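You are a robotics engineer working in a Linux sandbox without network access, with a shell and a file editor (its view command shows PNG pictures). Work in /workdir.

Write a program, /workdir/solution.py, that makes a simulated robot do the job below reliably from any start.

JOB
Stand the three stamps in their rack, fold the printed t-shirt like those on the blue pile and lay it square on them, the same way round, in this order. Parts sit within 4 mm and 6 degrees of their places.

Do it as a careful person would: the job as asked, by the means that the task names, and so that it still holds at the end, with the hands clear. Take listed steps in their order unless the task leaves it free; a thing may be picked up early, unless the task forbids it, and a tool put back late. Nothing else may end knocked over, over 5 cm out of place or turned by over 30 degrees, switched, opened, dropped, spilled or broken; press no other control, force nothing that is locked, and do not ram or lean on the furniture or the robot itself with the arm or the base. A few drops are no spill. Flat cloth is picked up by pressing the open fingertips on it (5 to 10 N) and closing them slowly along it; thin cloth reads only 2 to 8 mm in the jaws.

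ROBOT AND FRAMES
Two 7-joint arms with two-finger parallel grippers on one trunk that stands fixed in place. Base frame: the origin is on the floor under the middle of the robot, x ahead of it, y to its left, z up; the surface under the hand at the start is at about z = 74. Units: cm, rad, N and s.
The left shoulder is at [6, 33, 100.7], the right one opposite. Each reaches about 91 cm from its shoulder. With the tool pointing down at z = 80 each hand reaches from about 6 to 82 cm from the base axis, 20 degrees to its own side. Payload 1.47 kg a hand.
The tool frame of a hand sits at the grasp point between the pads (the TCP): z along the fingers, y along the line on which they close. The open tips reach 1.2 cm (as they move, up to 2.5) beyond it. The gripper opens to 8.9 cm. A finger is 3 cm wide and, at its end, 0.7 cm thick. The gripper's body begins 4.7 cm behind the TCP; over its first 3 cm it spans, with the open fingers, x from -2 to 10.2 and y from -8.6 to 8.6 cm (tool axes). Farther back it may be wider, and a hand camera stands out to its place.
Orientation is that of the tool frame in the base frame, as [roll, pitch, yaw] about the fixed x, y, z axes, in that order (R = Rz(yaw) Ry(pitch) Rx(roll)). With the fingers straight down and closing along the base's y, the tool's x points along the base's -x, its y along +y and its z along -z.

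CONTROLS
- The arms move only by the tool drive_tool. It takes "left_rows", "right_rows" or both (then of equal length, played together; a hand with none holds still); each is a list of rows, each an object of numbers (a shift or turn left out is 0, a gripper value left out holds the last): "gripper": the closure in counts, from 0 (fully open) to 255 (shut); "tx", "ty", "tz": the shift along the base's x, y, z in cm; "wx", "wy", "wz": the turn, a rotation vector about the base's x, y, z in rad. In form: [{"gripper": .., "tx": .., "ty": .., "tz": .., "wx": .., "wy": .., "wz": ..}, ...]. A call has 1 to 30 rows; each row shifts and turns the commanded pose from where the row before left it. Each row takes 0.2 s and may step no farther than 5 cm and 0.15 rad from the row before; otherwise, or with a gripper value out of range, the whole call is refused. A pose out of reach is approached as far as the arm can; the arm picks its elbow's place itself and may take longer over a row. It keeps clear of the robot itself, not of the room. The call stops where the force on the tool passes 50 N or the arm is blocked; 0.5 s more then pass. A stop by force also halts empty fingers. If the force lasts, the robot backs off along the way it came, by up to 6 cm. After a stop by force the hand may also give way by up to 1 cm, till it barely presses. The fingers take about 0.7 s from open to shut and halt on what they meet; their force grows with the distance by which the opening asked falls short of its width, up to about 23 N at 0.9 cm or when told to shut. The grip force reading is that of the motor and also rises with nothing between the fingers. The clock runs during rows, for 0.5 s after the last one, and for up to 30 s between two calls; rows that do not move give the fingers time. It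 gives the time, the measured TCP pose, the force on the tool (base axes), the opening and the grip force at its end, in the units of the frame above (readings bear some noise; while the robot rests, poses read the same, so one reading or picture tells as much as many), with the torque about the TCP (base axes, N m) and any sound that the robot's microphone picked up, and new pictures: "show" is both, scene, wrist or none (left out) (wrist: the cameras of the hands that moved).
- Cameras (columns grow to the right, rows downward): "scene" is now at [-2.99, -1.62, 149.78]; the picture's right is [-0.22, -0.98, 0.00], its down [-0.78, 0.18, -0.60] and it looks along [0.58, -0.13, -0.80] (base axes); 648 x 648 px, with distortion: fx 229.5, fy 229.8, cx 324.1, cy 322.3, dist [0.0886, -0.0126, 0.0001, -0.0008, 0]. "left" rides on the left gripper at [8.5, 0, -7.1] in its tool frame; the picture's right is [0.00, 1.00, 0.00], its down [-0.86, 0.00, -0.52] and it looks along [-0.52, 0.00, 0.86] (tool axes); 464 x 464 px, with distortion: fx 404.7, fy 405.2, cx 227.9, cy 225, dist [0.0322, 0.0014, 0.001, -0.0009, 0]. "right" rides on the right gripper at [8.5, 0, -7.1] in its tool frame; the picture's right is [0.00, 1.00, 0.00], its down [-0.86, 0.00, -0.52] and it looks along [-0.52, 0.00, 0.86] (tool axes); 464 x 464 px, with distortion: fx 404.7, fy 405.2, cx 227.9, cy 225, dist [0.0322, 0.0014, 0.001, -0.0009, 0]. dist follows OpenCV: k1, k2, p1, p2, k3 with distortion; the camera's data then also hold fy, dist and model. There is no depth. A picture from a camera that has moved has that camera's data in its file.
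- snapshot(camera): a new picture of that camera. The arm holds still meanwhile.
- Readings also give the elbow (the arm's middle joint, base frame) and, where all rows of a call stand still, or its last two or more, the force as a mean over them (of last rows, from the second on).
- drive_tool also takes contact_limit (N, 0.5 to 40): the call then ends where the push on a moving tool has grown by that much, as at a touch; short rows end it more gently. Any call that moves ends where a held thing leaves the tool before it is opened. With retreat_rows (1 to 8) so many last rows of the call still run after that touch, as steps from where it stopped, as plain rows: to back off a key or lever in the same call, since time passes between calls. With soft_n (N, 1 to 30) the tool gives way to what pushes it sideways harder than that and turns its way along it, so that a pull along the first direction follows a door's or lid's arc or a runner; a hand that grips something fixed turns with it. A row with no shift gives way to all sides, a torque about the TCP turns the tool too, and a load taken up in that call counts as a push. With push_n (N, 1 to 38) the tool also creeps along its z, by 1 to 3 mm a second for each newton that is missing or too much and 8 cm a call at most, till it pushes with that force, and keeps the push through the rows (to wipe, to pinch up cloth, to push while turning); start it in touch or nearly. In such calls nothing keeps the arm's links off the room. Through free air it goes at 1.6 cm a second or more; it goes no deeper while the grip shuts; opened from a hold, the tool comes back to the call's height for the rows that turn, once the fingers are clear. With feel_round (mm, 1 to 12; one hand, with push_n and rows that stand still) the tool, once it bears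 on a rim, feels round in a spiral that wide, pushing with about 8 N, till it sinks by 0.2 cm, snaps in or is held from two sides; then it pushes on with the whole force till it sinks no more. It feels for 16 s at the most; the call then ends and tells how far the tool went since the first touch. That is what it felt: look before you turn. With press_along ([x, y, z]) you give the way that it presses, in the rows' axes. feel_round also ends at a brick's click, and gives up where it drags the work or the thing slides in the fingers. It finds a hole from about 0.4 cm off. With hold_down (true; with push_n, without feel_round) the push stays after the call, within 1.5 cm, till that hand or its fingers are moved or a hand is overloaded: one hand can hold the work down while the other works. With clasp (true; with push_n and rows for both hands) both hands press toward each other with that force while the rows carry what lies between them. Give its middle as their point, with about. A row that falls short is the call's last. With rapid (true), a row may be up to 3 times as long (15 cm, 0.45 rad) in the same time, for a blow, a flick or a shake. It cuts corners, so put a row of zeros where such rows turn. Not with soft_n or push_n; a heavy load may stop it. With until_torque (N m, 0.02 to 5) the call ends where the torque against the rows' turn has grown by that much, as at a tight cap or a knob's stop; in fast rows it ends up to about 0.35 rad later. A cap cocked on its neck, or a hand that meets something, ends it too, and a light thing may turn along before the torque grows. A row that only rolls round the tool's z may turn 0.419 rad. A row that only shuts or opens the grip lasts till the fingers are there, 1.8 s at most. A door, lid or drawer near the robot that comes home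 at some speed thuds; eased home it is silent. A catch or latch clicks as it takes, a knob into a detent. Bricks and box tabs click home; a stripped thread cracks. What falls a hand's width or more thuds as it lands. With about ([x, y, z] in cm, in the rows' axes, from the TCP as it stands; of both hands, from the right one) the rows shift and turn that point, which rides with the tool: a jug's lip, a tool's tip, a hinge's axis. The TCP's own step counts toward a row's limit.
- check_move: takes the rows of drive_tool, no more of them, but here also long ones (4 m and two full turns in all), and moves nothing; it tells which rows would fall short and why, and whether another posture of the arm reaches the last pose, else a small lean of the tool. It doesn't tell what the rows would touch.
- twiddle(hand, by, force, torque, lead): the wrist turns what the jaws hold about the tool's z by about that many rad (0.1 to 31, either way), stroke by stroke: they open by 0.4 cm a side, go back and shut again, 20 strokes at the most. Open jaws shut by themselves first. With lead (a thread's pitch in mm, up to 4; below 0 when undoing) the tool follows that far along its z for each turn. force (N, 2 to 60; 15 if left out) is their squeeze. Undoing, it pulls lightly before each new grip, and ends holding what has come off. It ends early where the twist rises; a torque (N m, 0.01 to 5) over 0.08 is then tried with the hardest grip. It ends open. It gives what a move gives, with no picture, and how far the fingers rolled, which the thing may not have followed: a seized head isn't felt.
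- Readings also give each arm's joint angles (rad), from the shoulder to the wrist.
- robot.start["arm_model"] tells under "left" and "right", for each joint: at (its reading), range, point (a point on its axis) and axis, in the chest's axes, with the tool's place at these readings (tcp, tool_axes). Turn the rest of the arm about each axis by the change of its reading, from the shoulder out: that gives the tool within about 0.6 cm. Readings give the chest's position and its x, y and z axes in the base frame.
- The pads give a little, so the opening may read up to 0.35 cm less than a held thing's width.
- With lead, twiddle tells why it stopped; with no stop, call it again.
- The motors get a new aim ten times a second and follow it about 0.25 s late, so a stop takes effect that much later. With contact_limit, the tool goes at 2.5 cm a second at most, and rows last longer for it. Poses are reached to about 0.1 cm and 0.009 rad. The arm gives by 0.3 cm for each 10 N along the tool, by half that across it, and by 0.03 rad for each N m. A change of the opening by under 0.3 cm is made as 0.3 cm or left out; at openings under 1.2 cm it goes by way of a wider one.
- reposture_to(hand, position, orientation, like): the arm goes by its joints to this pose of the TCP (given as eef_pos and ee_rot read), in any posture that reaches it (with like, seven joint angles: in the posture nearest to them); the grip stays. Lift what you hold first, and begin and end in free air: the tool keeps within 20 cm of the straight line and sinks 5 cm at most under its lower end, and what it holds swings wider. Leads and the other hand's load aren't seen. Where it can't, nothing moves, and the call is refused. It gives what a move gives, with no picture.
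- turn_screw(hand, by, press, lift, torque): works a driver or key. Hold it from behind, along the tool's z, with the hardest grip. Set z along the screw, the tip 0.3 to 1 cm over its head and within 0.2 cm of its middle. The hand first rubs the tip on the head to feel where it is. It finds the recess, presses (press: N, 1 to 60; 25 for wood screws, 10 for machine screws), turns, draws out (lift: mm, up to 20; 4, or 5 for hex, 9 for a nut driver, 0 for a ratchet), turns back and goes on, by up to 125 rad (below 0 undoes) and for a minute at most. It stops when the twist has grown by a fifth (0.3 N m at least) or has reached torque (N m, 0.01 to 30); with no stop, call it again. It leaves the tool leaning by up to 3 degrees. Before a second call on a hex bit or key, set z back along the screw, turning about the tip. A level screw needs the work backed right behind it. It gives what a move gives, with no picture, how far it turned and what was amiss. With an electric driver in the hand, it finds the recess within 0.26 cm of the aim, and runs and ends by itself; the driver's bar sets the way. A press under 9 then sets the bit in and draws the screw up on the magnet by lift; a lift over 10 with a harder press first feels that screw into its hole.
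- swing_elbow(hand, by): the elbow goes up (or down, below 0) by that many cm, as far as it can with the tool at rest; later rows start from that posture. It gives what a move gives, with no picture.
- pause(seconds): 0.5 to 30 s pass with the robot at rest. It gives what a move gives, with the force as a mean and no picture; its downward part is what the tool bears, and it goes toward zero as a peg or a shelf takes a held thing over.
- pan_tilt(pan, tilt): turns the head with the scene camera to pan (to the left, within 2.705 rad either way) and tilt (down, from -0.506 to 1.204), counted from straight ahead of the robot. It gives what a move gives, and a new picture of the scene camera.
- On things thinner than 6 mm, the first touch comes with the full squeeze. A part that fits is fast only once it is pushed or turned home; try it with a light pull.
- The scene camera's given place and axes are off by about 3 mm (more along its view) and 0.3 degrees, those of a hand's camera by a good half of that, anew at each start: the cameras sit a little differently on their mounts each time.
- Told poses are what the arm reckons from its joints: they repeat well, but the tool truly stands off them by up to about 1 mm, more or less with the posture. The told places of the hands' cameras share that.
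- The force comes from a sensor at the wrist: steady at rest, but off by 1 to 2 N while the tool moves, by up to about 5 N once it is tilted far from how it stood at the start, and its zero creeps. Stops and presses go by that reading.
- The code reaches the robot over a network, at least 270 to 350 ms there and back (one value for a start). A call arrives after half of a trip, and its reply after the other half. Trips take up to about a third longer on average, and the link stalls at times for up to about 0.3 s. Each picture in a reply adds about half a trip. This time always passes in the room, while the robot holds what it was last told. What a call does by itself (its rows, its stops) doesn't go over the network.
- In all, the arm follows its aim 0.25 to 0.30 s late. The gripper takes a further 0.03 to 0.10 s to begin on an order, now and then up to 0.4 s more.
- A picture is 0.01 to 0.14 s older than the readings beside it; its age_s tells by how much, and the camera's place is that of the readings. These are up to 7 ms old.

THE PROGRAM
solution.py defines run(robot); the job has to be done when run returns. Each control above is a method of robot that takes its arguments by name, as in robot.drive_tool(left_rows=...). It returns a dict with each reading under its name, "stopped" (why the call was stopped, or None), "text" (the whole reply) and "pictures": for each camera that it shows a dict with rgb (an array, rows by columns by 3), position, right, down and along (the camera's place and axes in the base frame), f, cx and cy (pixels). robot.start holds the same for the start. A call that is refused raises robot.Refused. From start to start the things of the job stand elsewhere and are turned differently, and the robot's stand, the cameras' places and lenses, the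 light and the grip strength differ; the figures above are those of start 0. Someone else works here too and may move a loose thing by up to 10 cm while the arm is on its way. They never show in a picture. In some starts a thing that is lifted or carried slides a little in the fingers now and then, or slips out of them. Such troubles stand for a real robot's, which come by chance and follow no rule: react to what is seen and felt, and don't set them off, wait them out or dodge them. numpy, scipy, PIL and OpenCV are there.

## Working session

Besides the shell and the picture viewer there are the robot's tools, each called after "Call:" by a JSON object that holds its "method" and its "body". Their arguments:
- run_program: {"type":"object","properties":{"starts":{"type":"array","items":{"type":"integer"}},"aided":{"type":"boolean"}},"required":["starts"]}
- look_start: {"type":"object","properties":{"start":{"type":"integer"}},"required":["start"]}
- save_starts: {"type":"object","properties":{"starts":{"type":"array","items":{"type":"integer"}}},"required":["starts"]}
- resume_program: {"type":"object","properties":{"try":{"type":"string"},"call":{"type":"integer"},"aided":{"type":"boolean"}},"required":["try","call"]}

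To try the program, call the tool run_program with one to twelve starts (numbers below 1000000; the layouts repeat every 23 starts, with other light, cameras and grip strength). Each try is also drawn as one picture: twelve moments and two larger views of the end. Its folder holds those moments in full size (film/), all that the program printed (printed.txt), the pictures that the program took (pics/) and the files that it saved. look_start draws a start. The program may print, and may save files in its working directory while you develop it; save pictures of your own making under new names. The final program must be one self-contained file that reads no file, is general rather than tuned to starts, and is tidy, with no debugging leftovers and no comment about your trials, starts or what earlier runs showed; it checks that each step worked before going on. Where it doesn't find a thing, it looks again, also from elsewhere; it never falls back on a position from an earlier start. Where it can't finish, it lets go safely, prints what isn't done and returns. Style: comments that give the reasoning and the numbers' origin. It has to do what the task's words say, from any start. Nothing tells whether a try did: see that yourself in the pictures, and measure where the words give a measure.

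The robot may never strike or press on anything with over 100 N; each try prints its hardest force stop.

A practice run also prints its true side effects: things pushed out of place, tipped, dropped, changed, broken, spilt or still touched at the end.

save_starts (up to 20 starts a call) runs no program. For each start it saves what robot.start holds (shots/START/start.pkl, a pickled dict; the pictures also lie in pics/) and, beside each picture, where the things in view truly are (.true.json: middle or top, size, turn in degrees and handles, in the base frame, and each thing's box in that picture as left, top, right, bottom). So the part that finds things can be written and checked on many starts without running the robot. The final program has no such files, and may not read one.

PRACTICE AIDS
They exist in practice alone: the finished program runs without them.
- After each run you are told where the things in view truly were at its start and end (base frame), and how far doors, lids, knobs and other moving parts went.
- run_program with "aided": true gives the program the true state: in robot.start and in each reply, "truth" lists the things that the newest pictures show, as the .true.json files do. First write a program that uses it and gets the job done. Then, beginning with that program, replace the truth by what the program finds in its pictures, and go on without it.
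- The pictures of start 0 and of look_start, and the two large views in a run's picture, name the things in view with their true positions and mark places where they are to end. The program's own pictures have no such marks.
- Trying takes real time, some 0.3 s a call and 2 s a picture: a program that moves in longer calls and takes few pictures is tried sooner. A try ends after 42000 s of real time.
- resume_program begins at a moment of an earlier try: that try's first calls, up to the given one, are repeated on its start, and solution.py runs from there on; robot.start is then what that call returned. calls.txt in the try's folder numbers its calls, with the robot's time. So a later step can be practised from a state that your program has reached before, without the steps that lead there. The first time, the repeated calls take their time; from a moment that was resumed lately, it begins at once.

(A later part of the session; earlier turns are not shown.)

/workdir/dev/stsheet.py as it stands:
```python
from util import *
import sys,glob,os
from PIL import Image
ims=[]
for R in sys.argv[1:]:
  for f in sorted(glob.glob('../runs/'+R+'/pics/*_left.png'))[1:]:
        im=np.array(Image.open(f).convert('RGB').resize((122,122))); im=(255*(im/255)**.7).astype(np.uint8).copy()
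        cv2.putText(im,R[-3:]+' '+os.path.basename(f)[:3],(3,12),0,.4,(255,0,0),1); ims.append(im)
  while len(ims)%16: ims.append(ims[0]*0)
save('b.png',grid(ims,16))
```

View /workdir/dev/a.png

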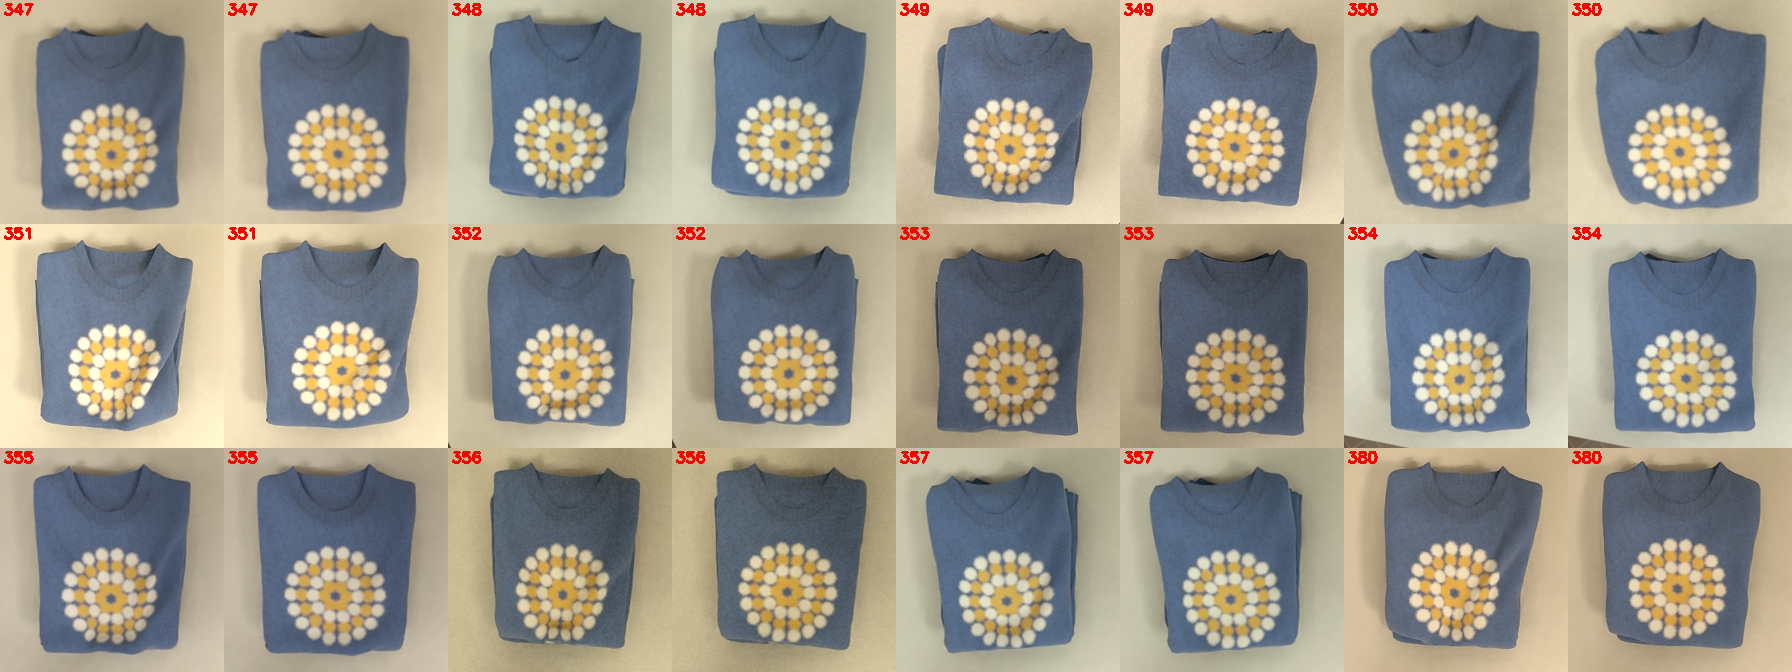

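```bash
cd /workdir/dev; python stsheet.py 108_start347 108_start348 108_start350 108_start351; cp b.png c.png; python stsheet.py 108_start352 108_start356 108_start357 108_start380; cd ..; cmp solution.py runs/108_start380/solution.py && cmp solution.py runs/107_start335/solution.py && echo "solution.py is the file that was run"; grep -n -i "open(\|truth\|#DEV\|note(\|trial\|start [0-9]\|pickle\|imwrite\|sleep" solution.py
```

```text
solution.py is the file that was run
573:        trials = []
578:            trials.append((strengths.max(), turned.shifted(shifts[strengths.argmax()])))
579:        strength, place = max(trials)
```

View /workdir/dev/c.png

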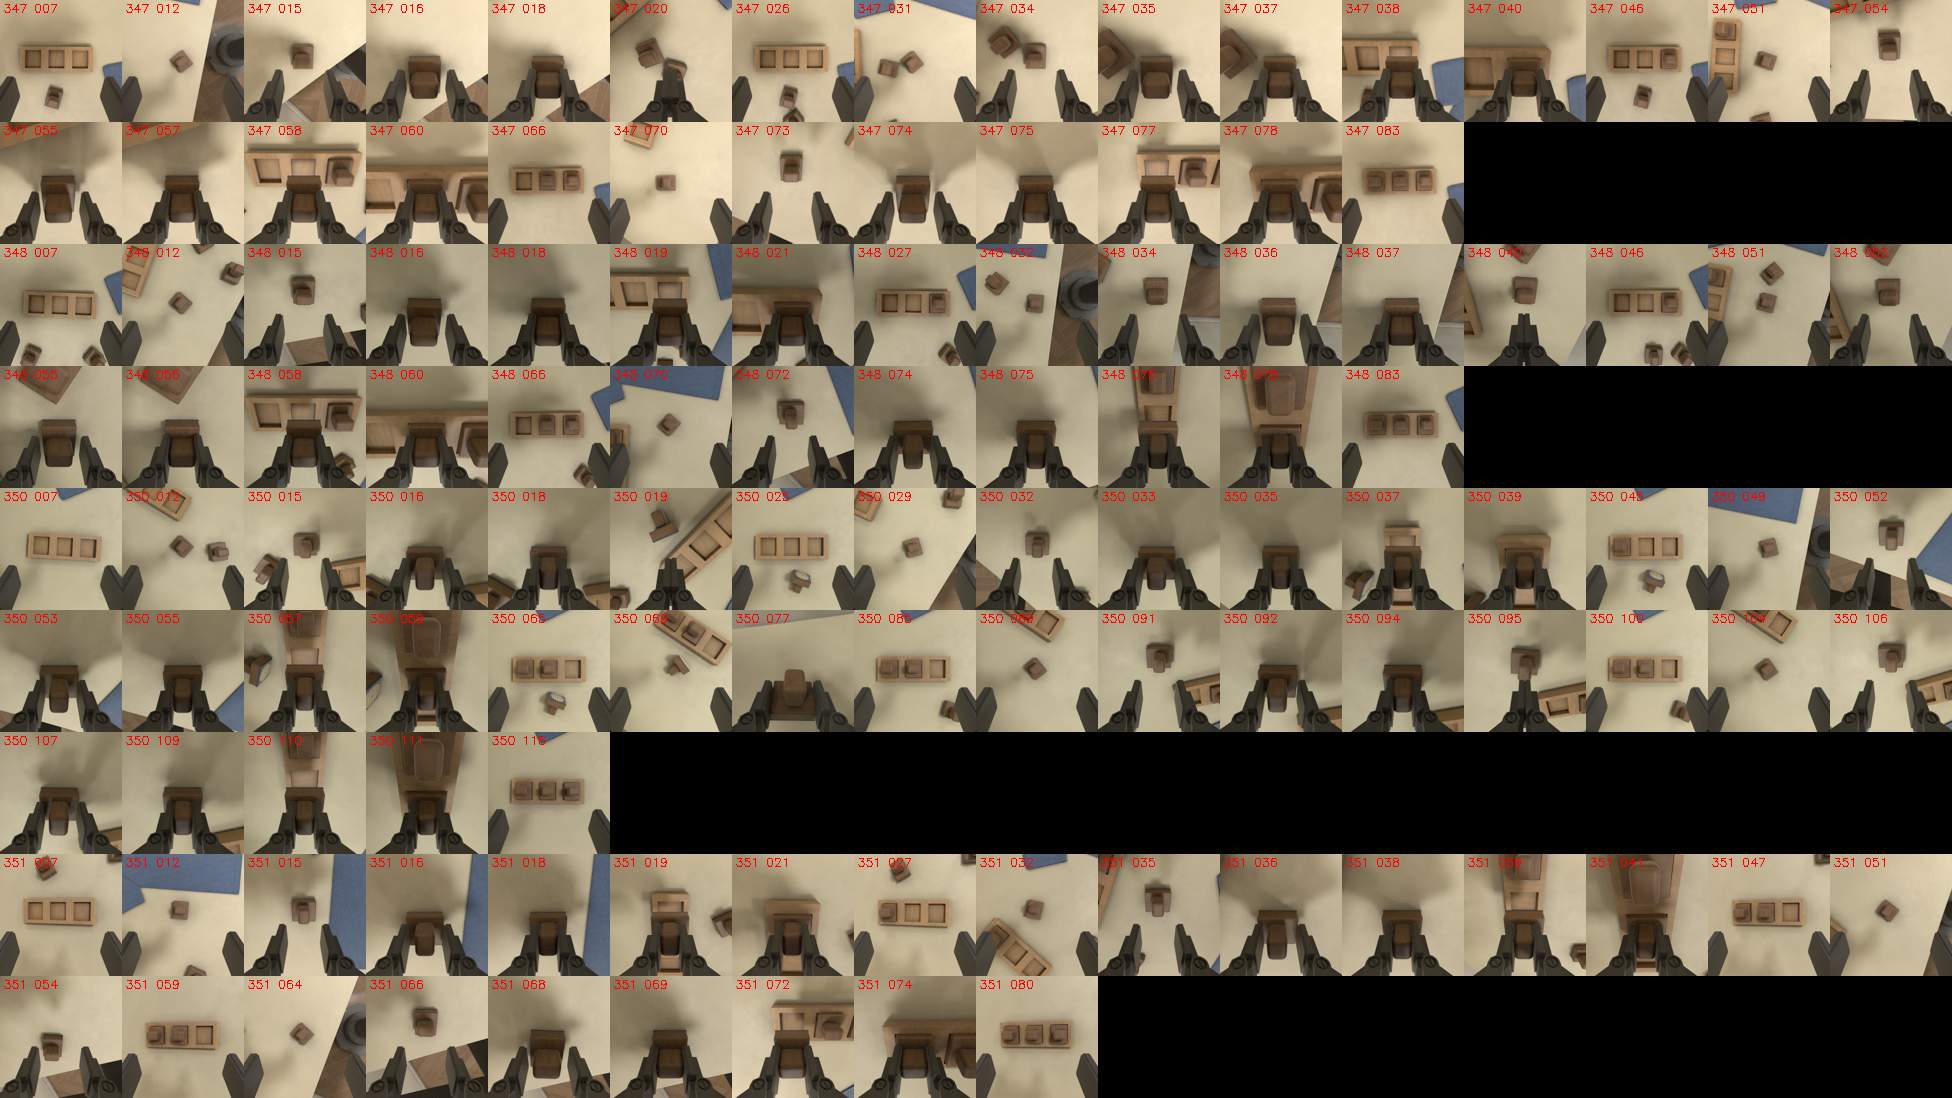

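View /workdir/dev/b.png

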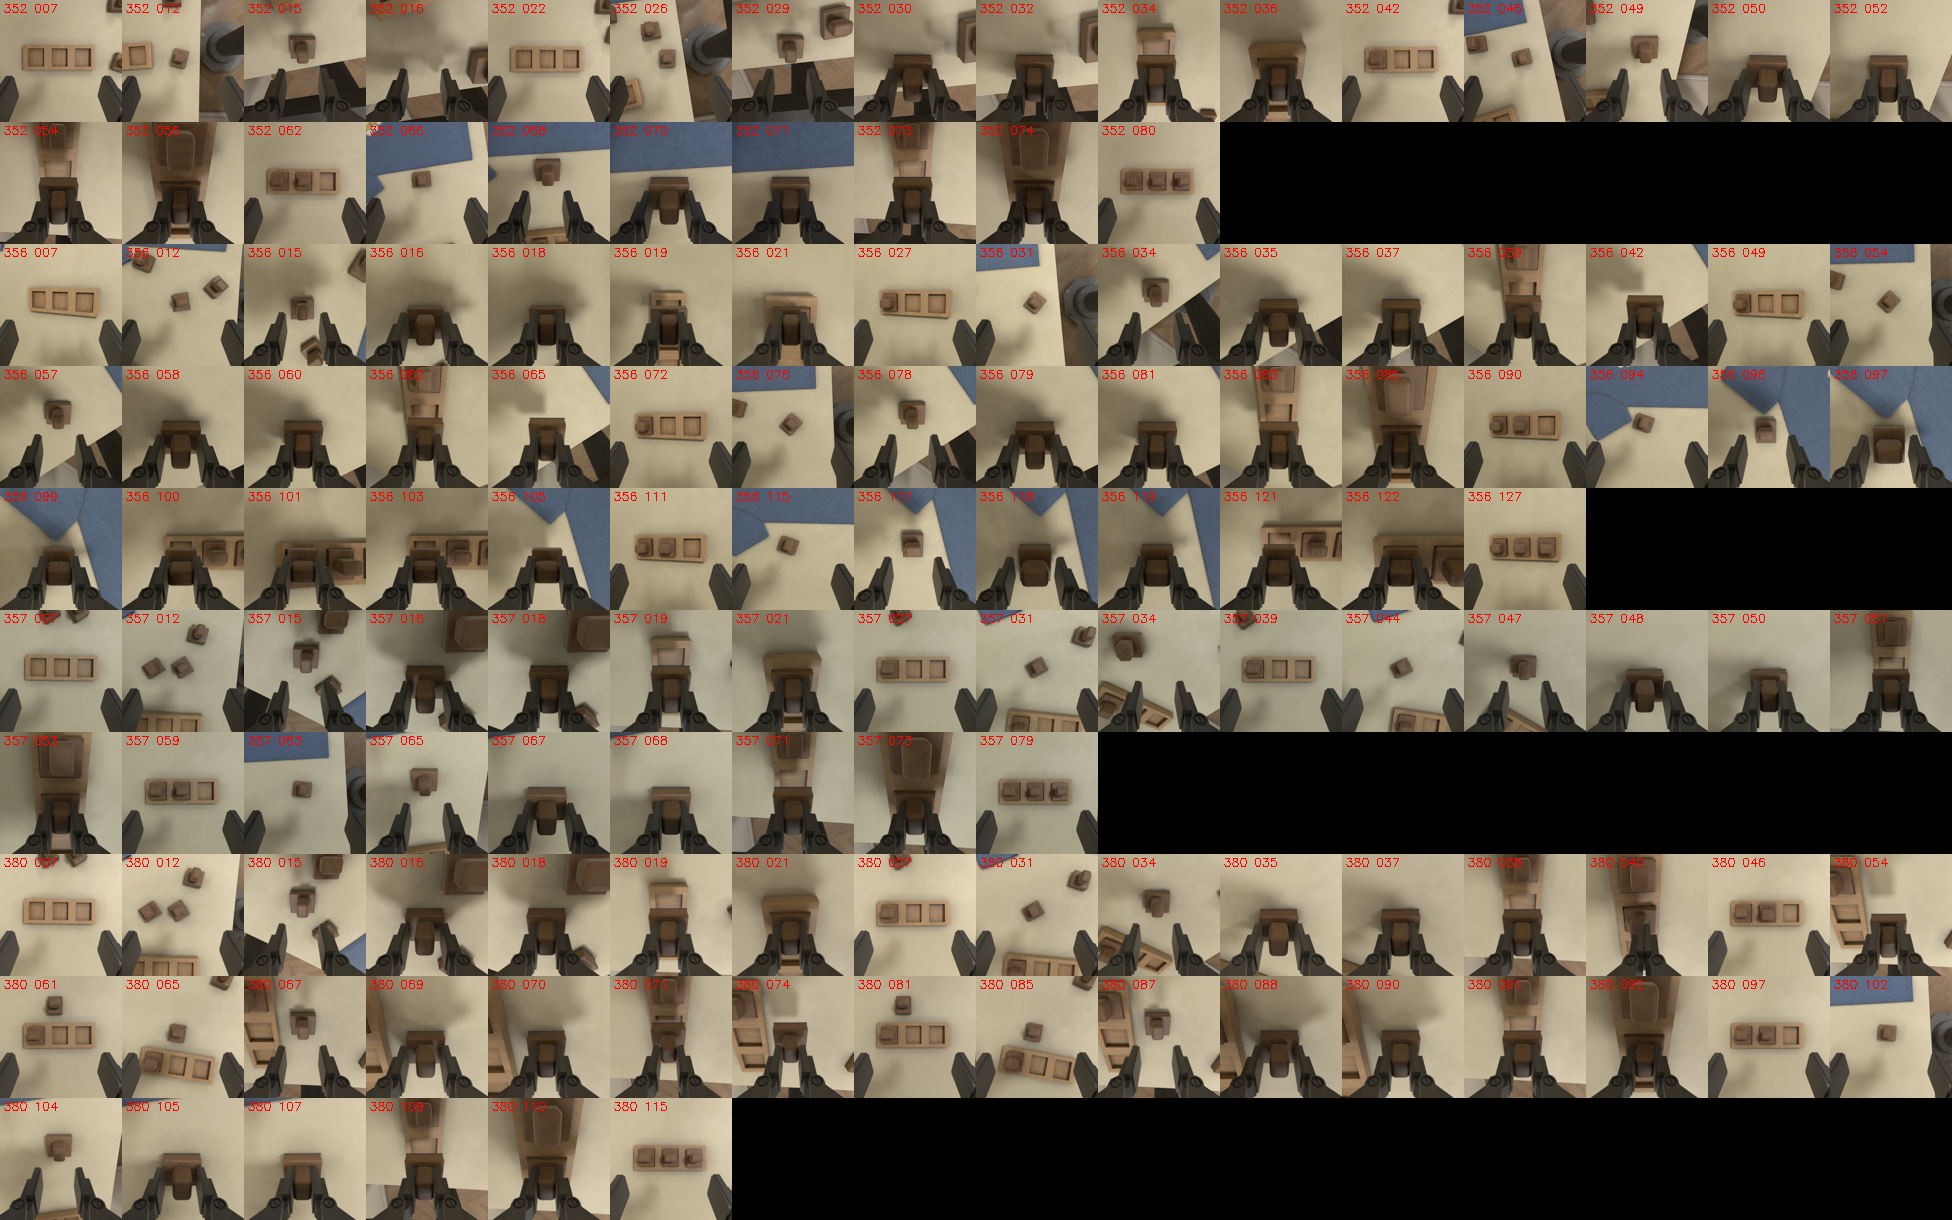

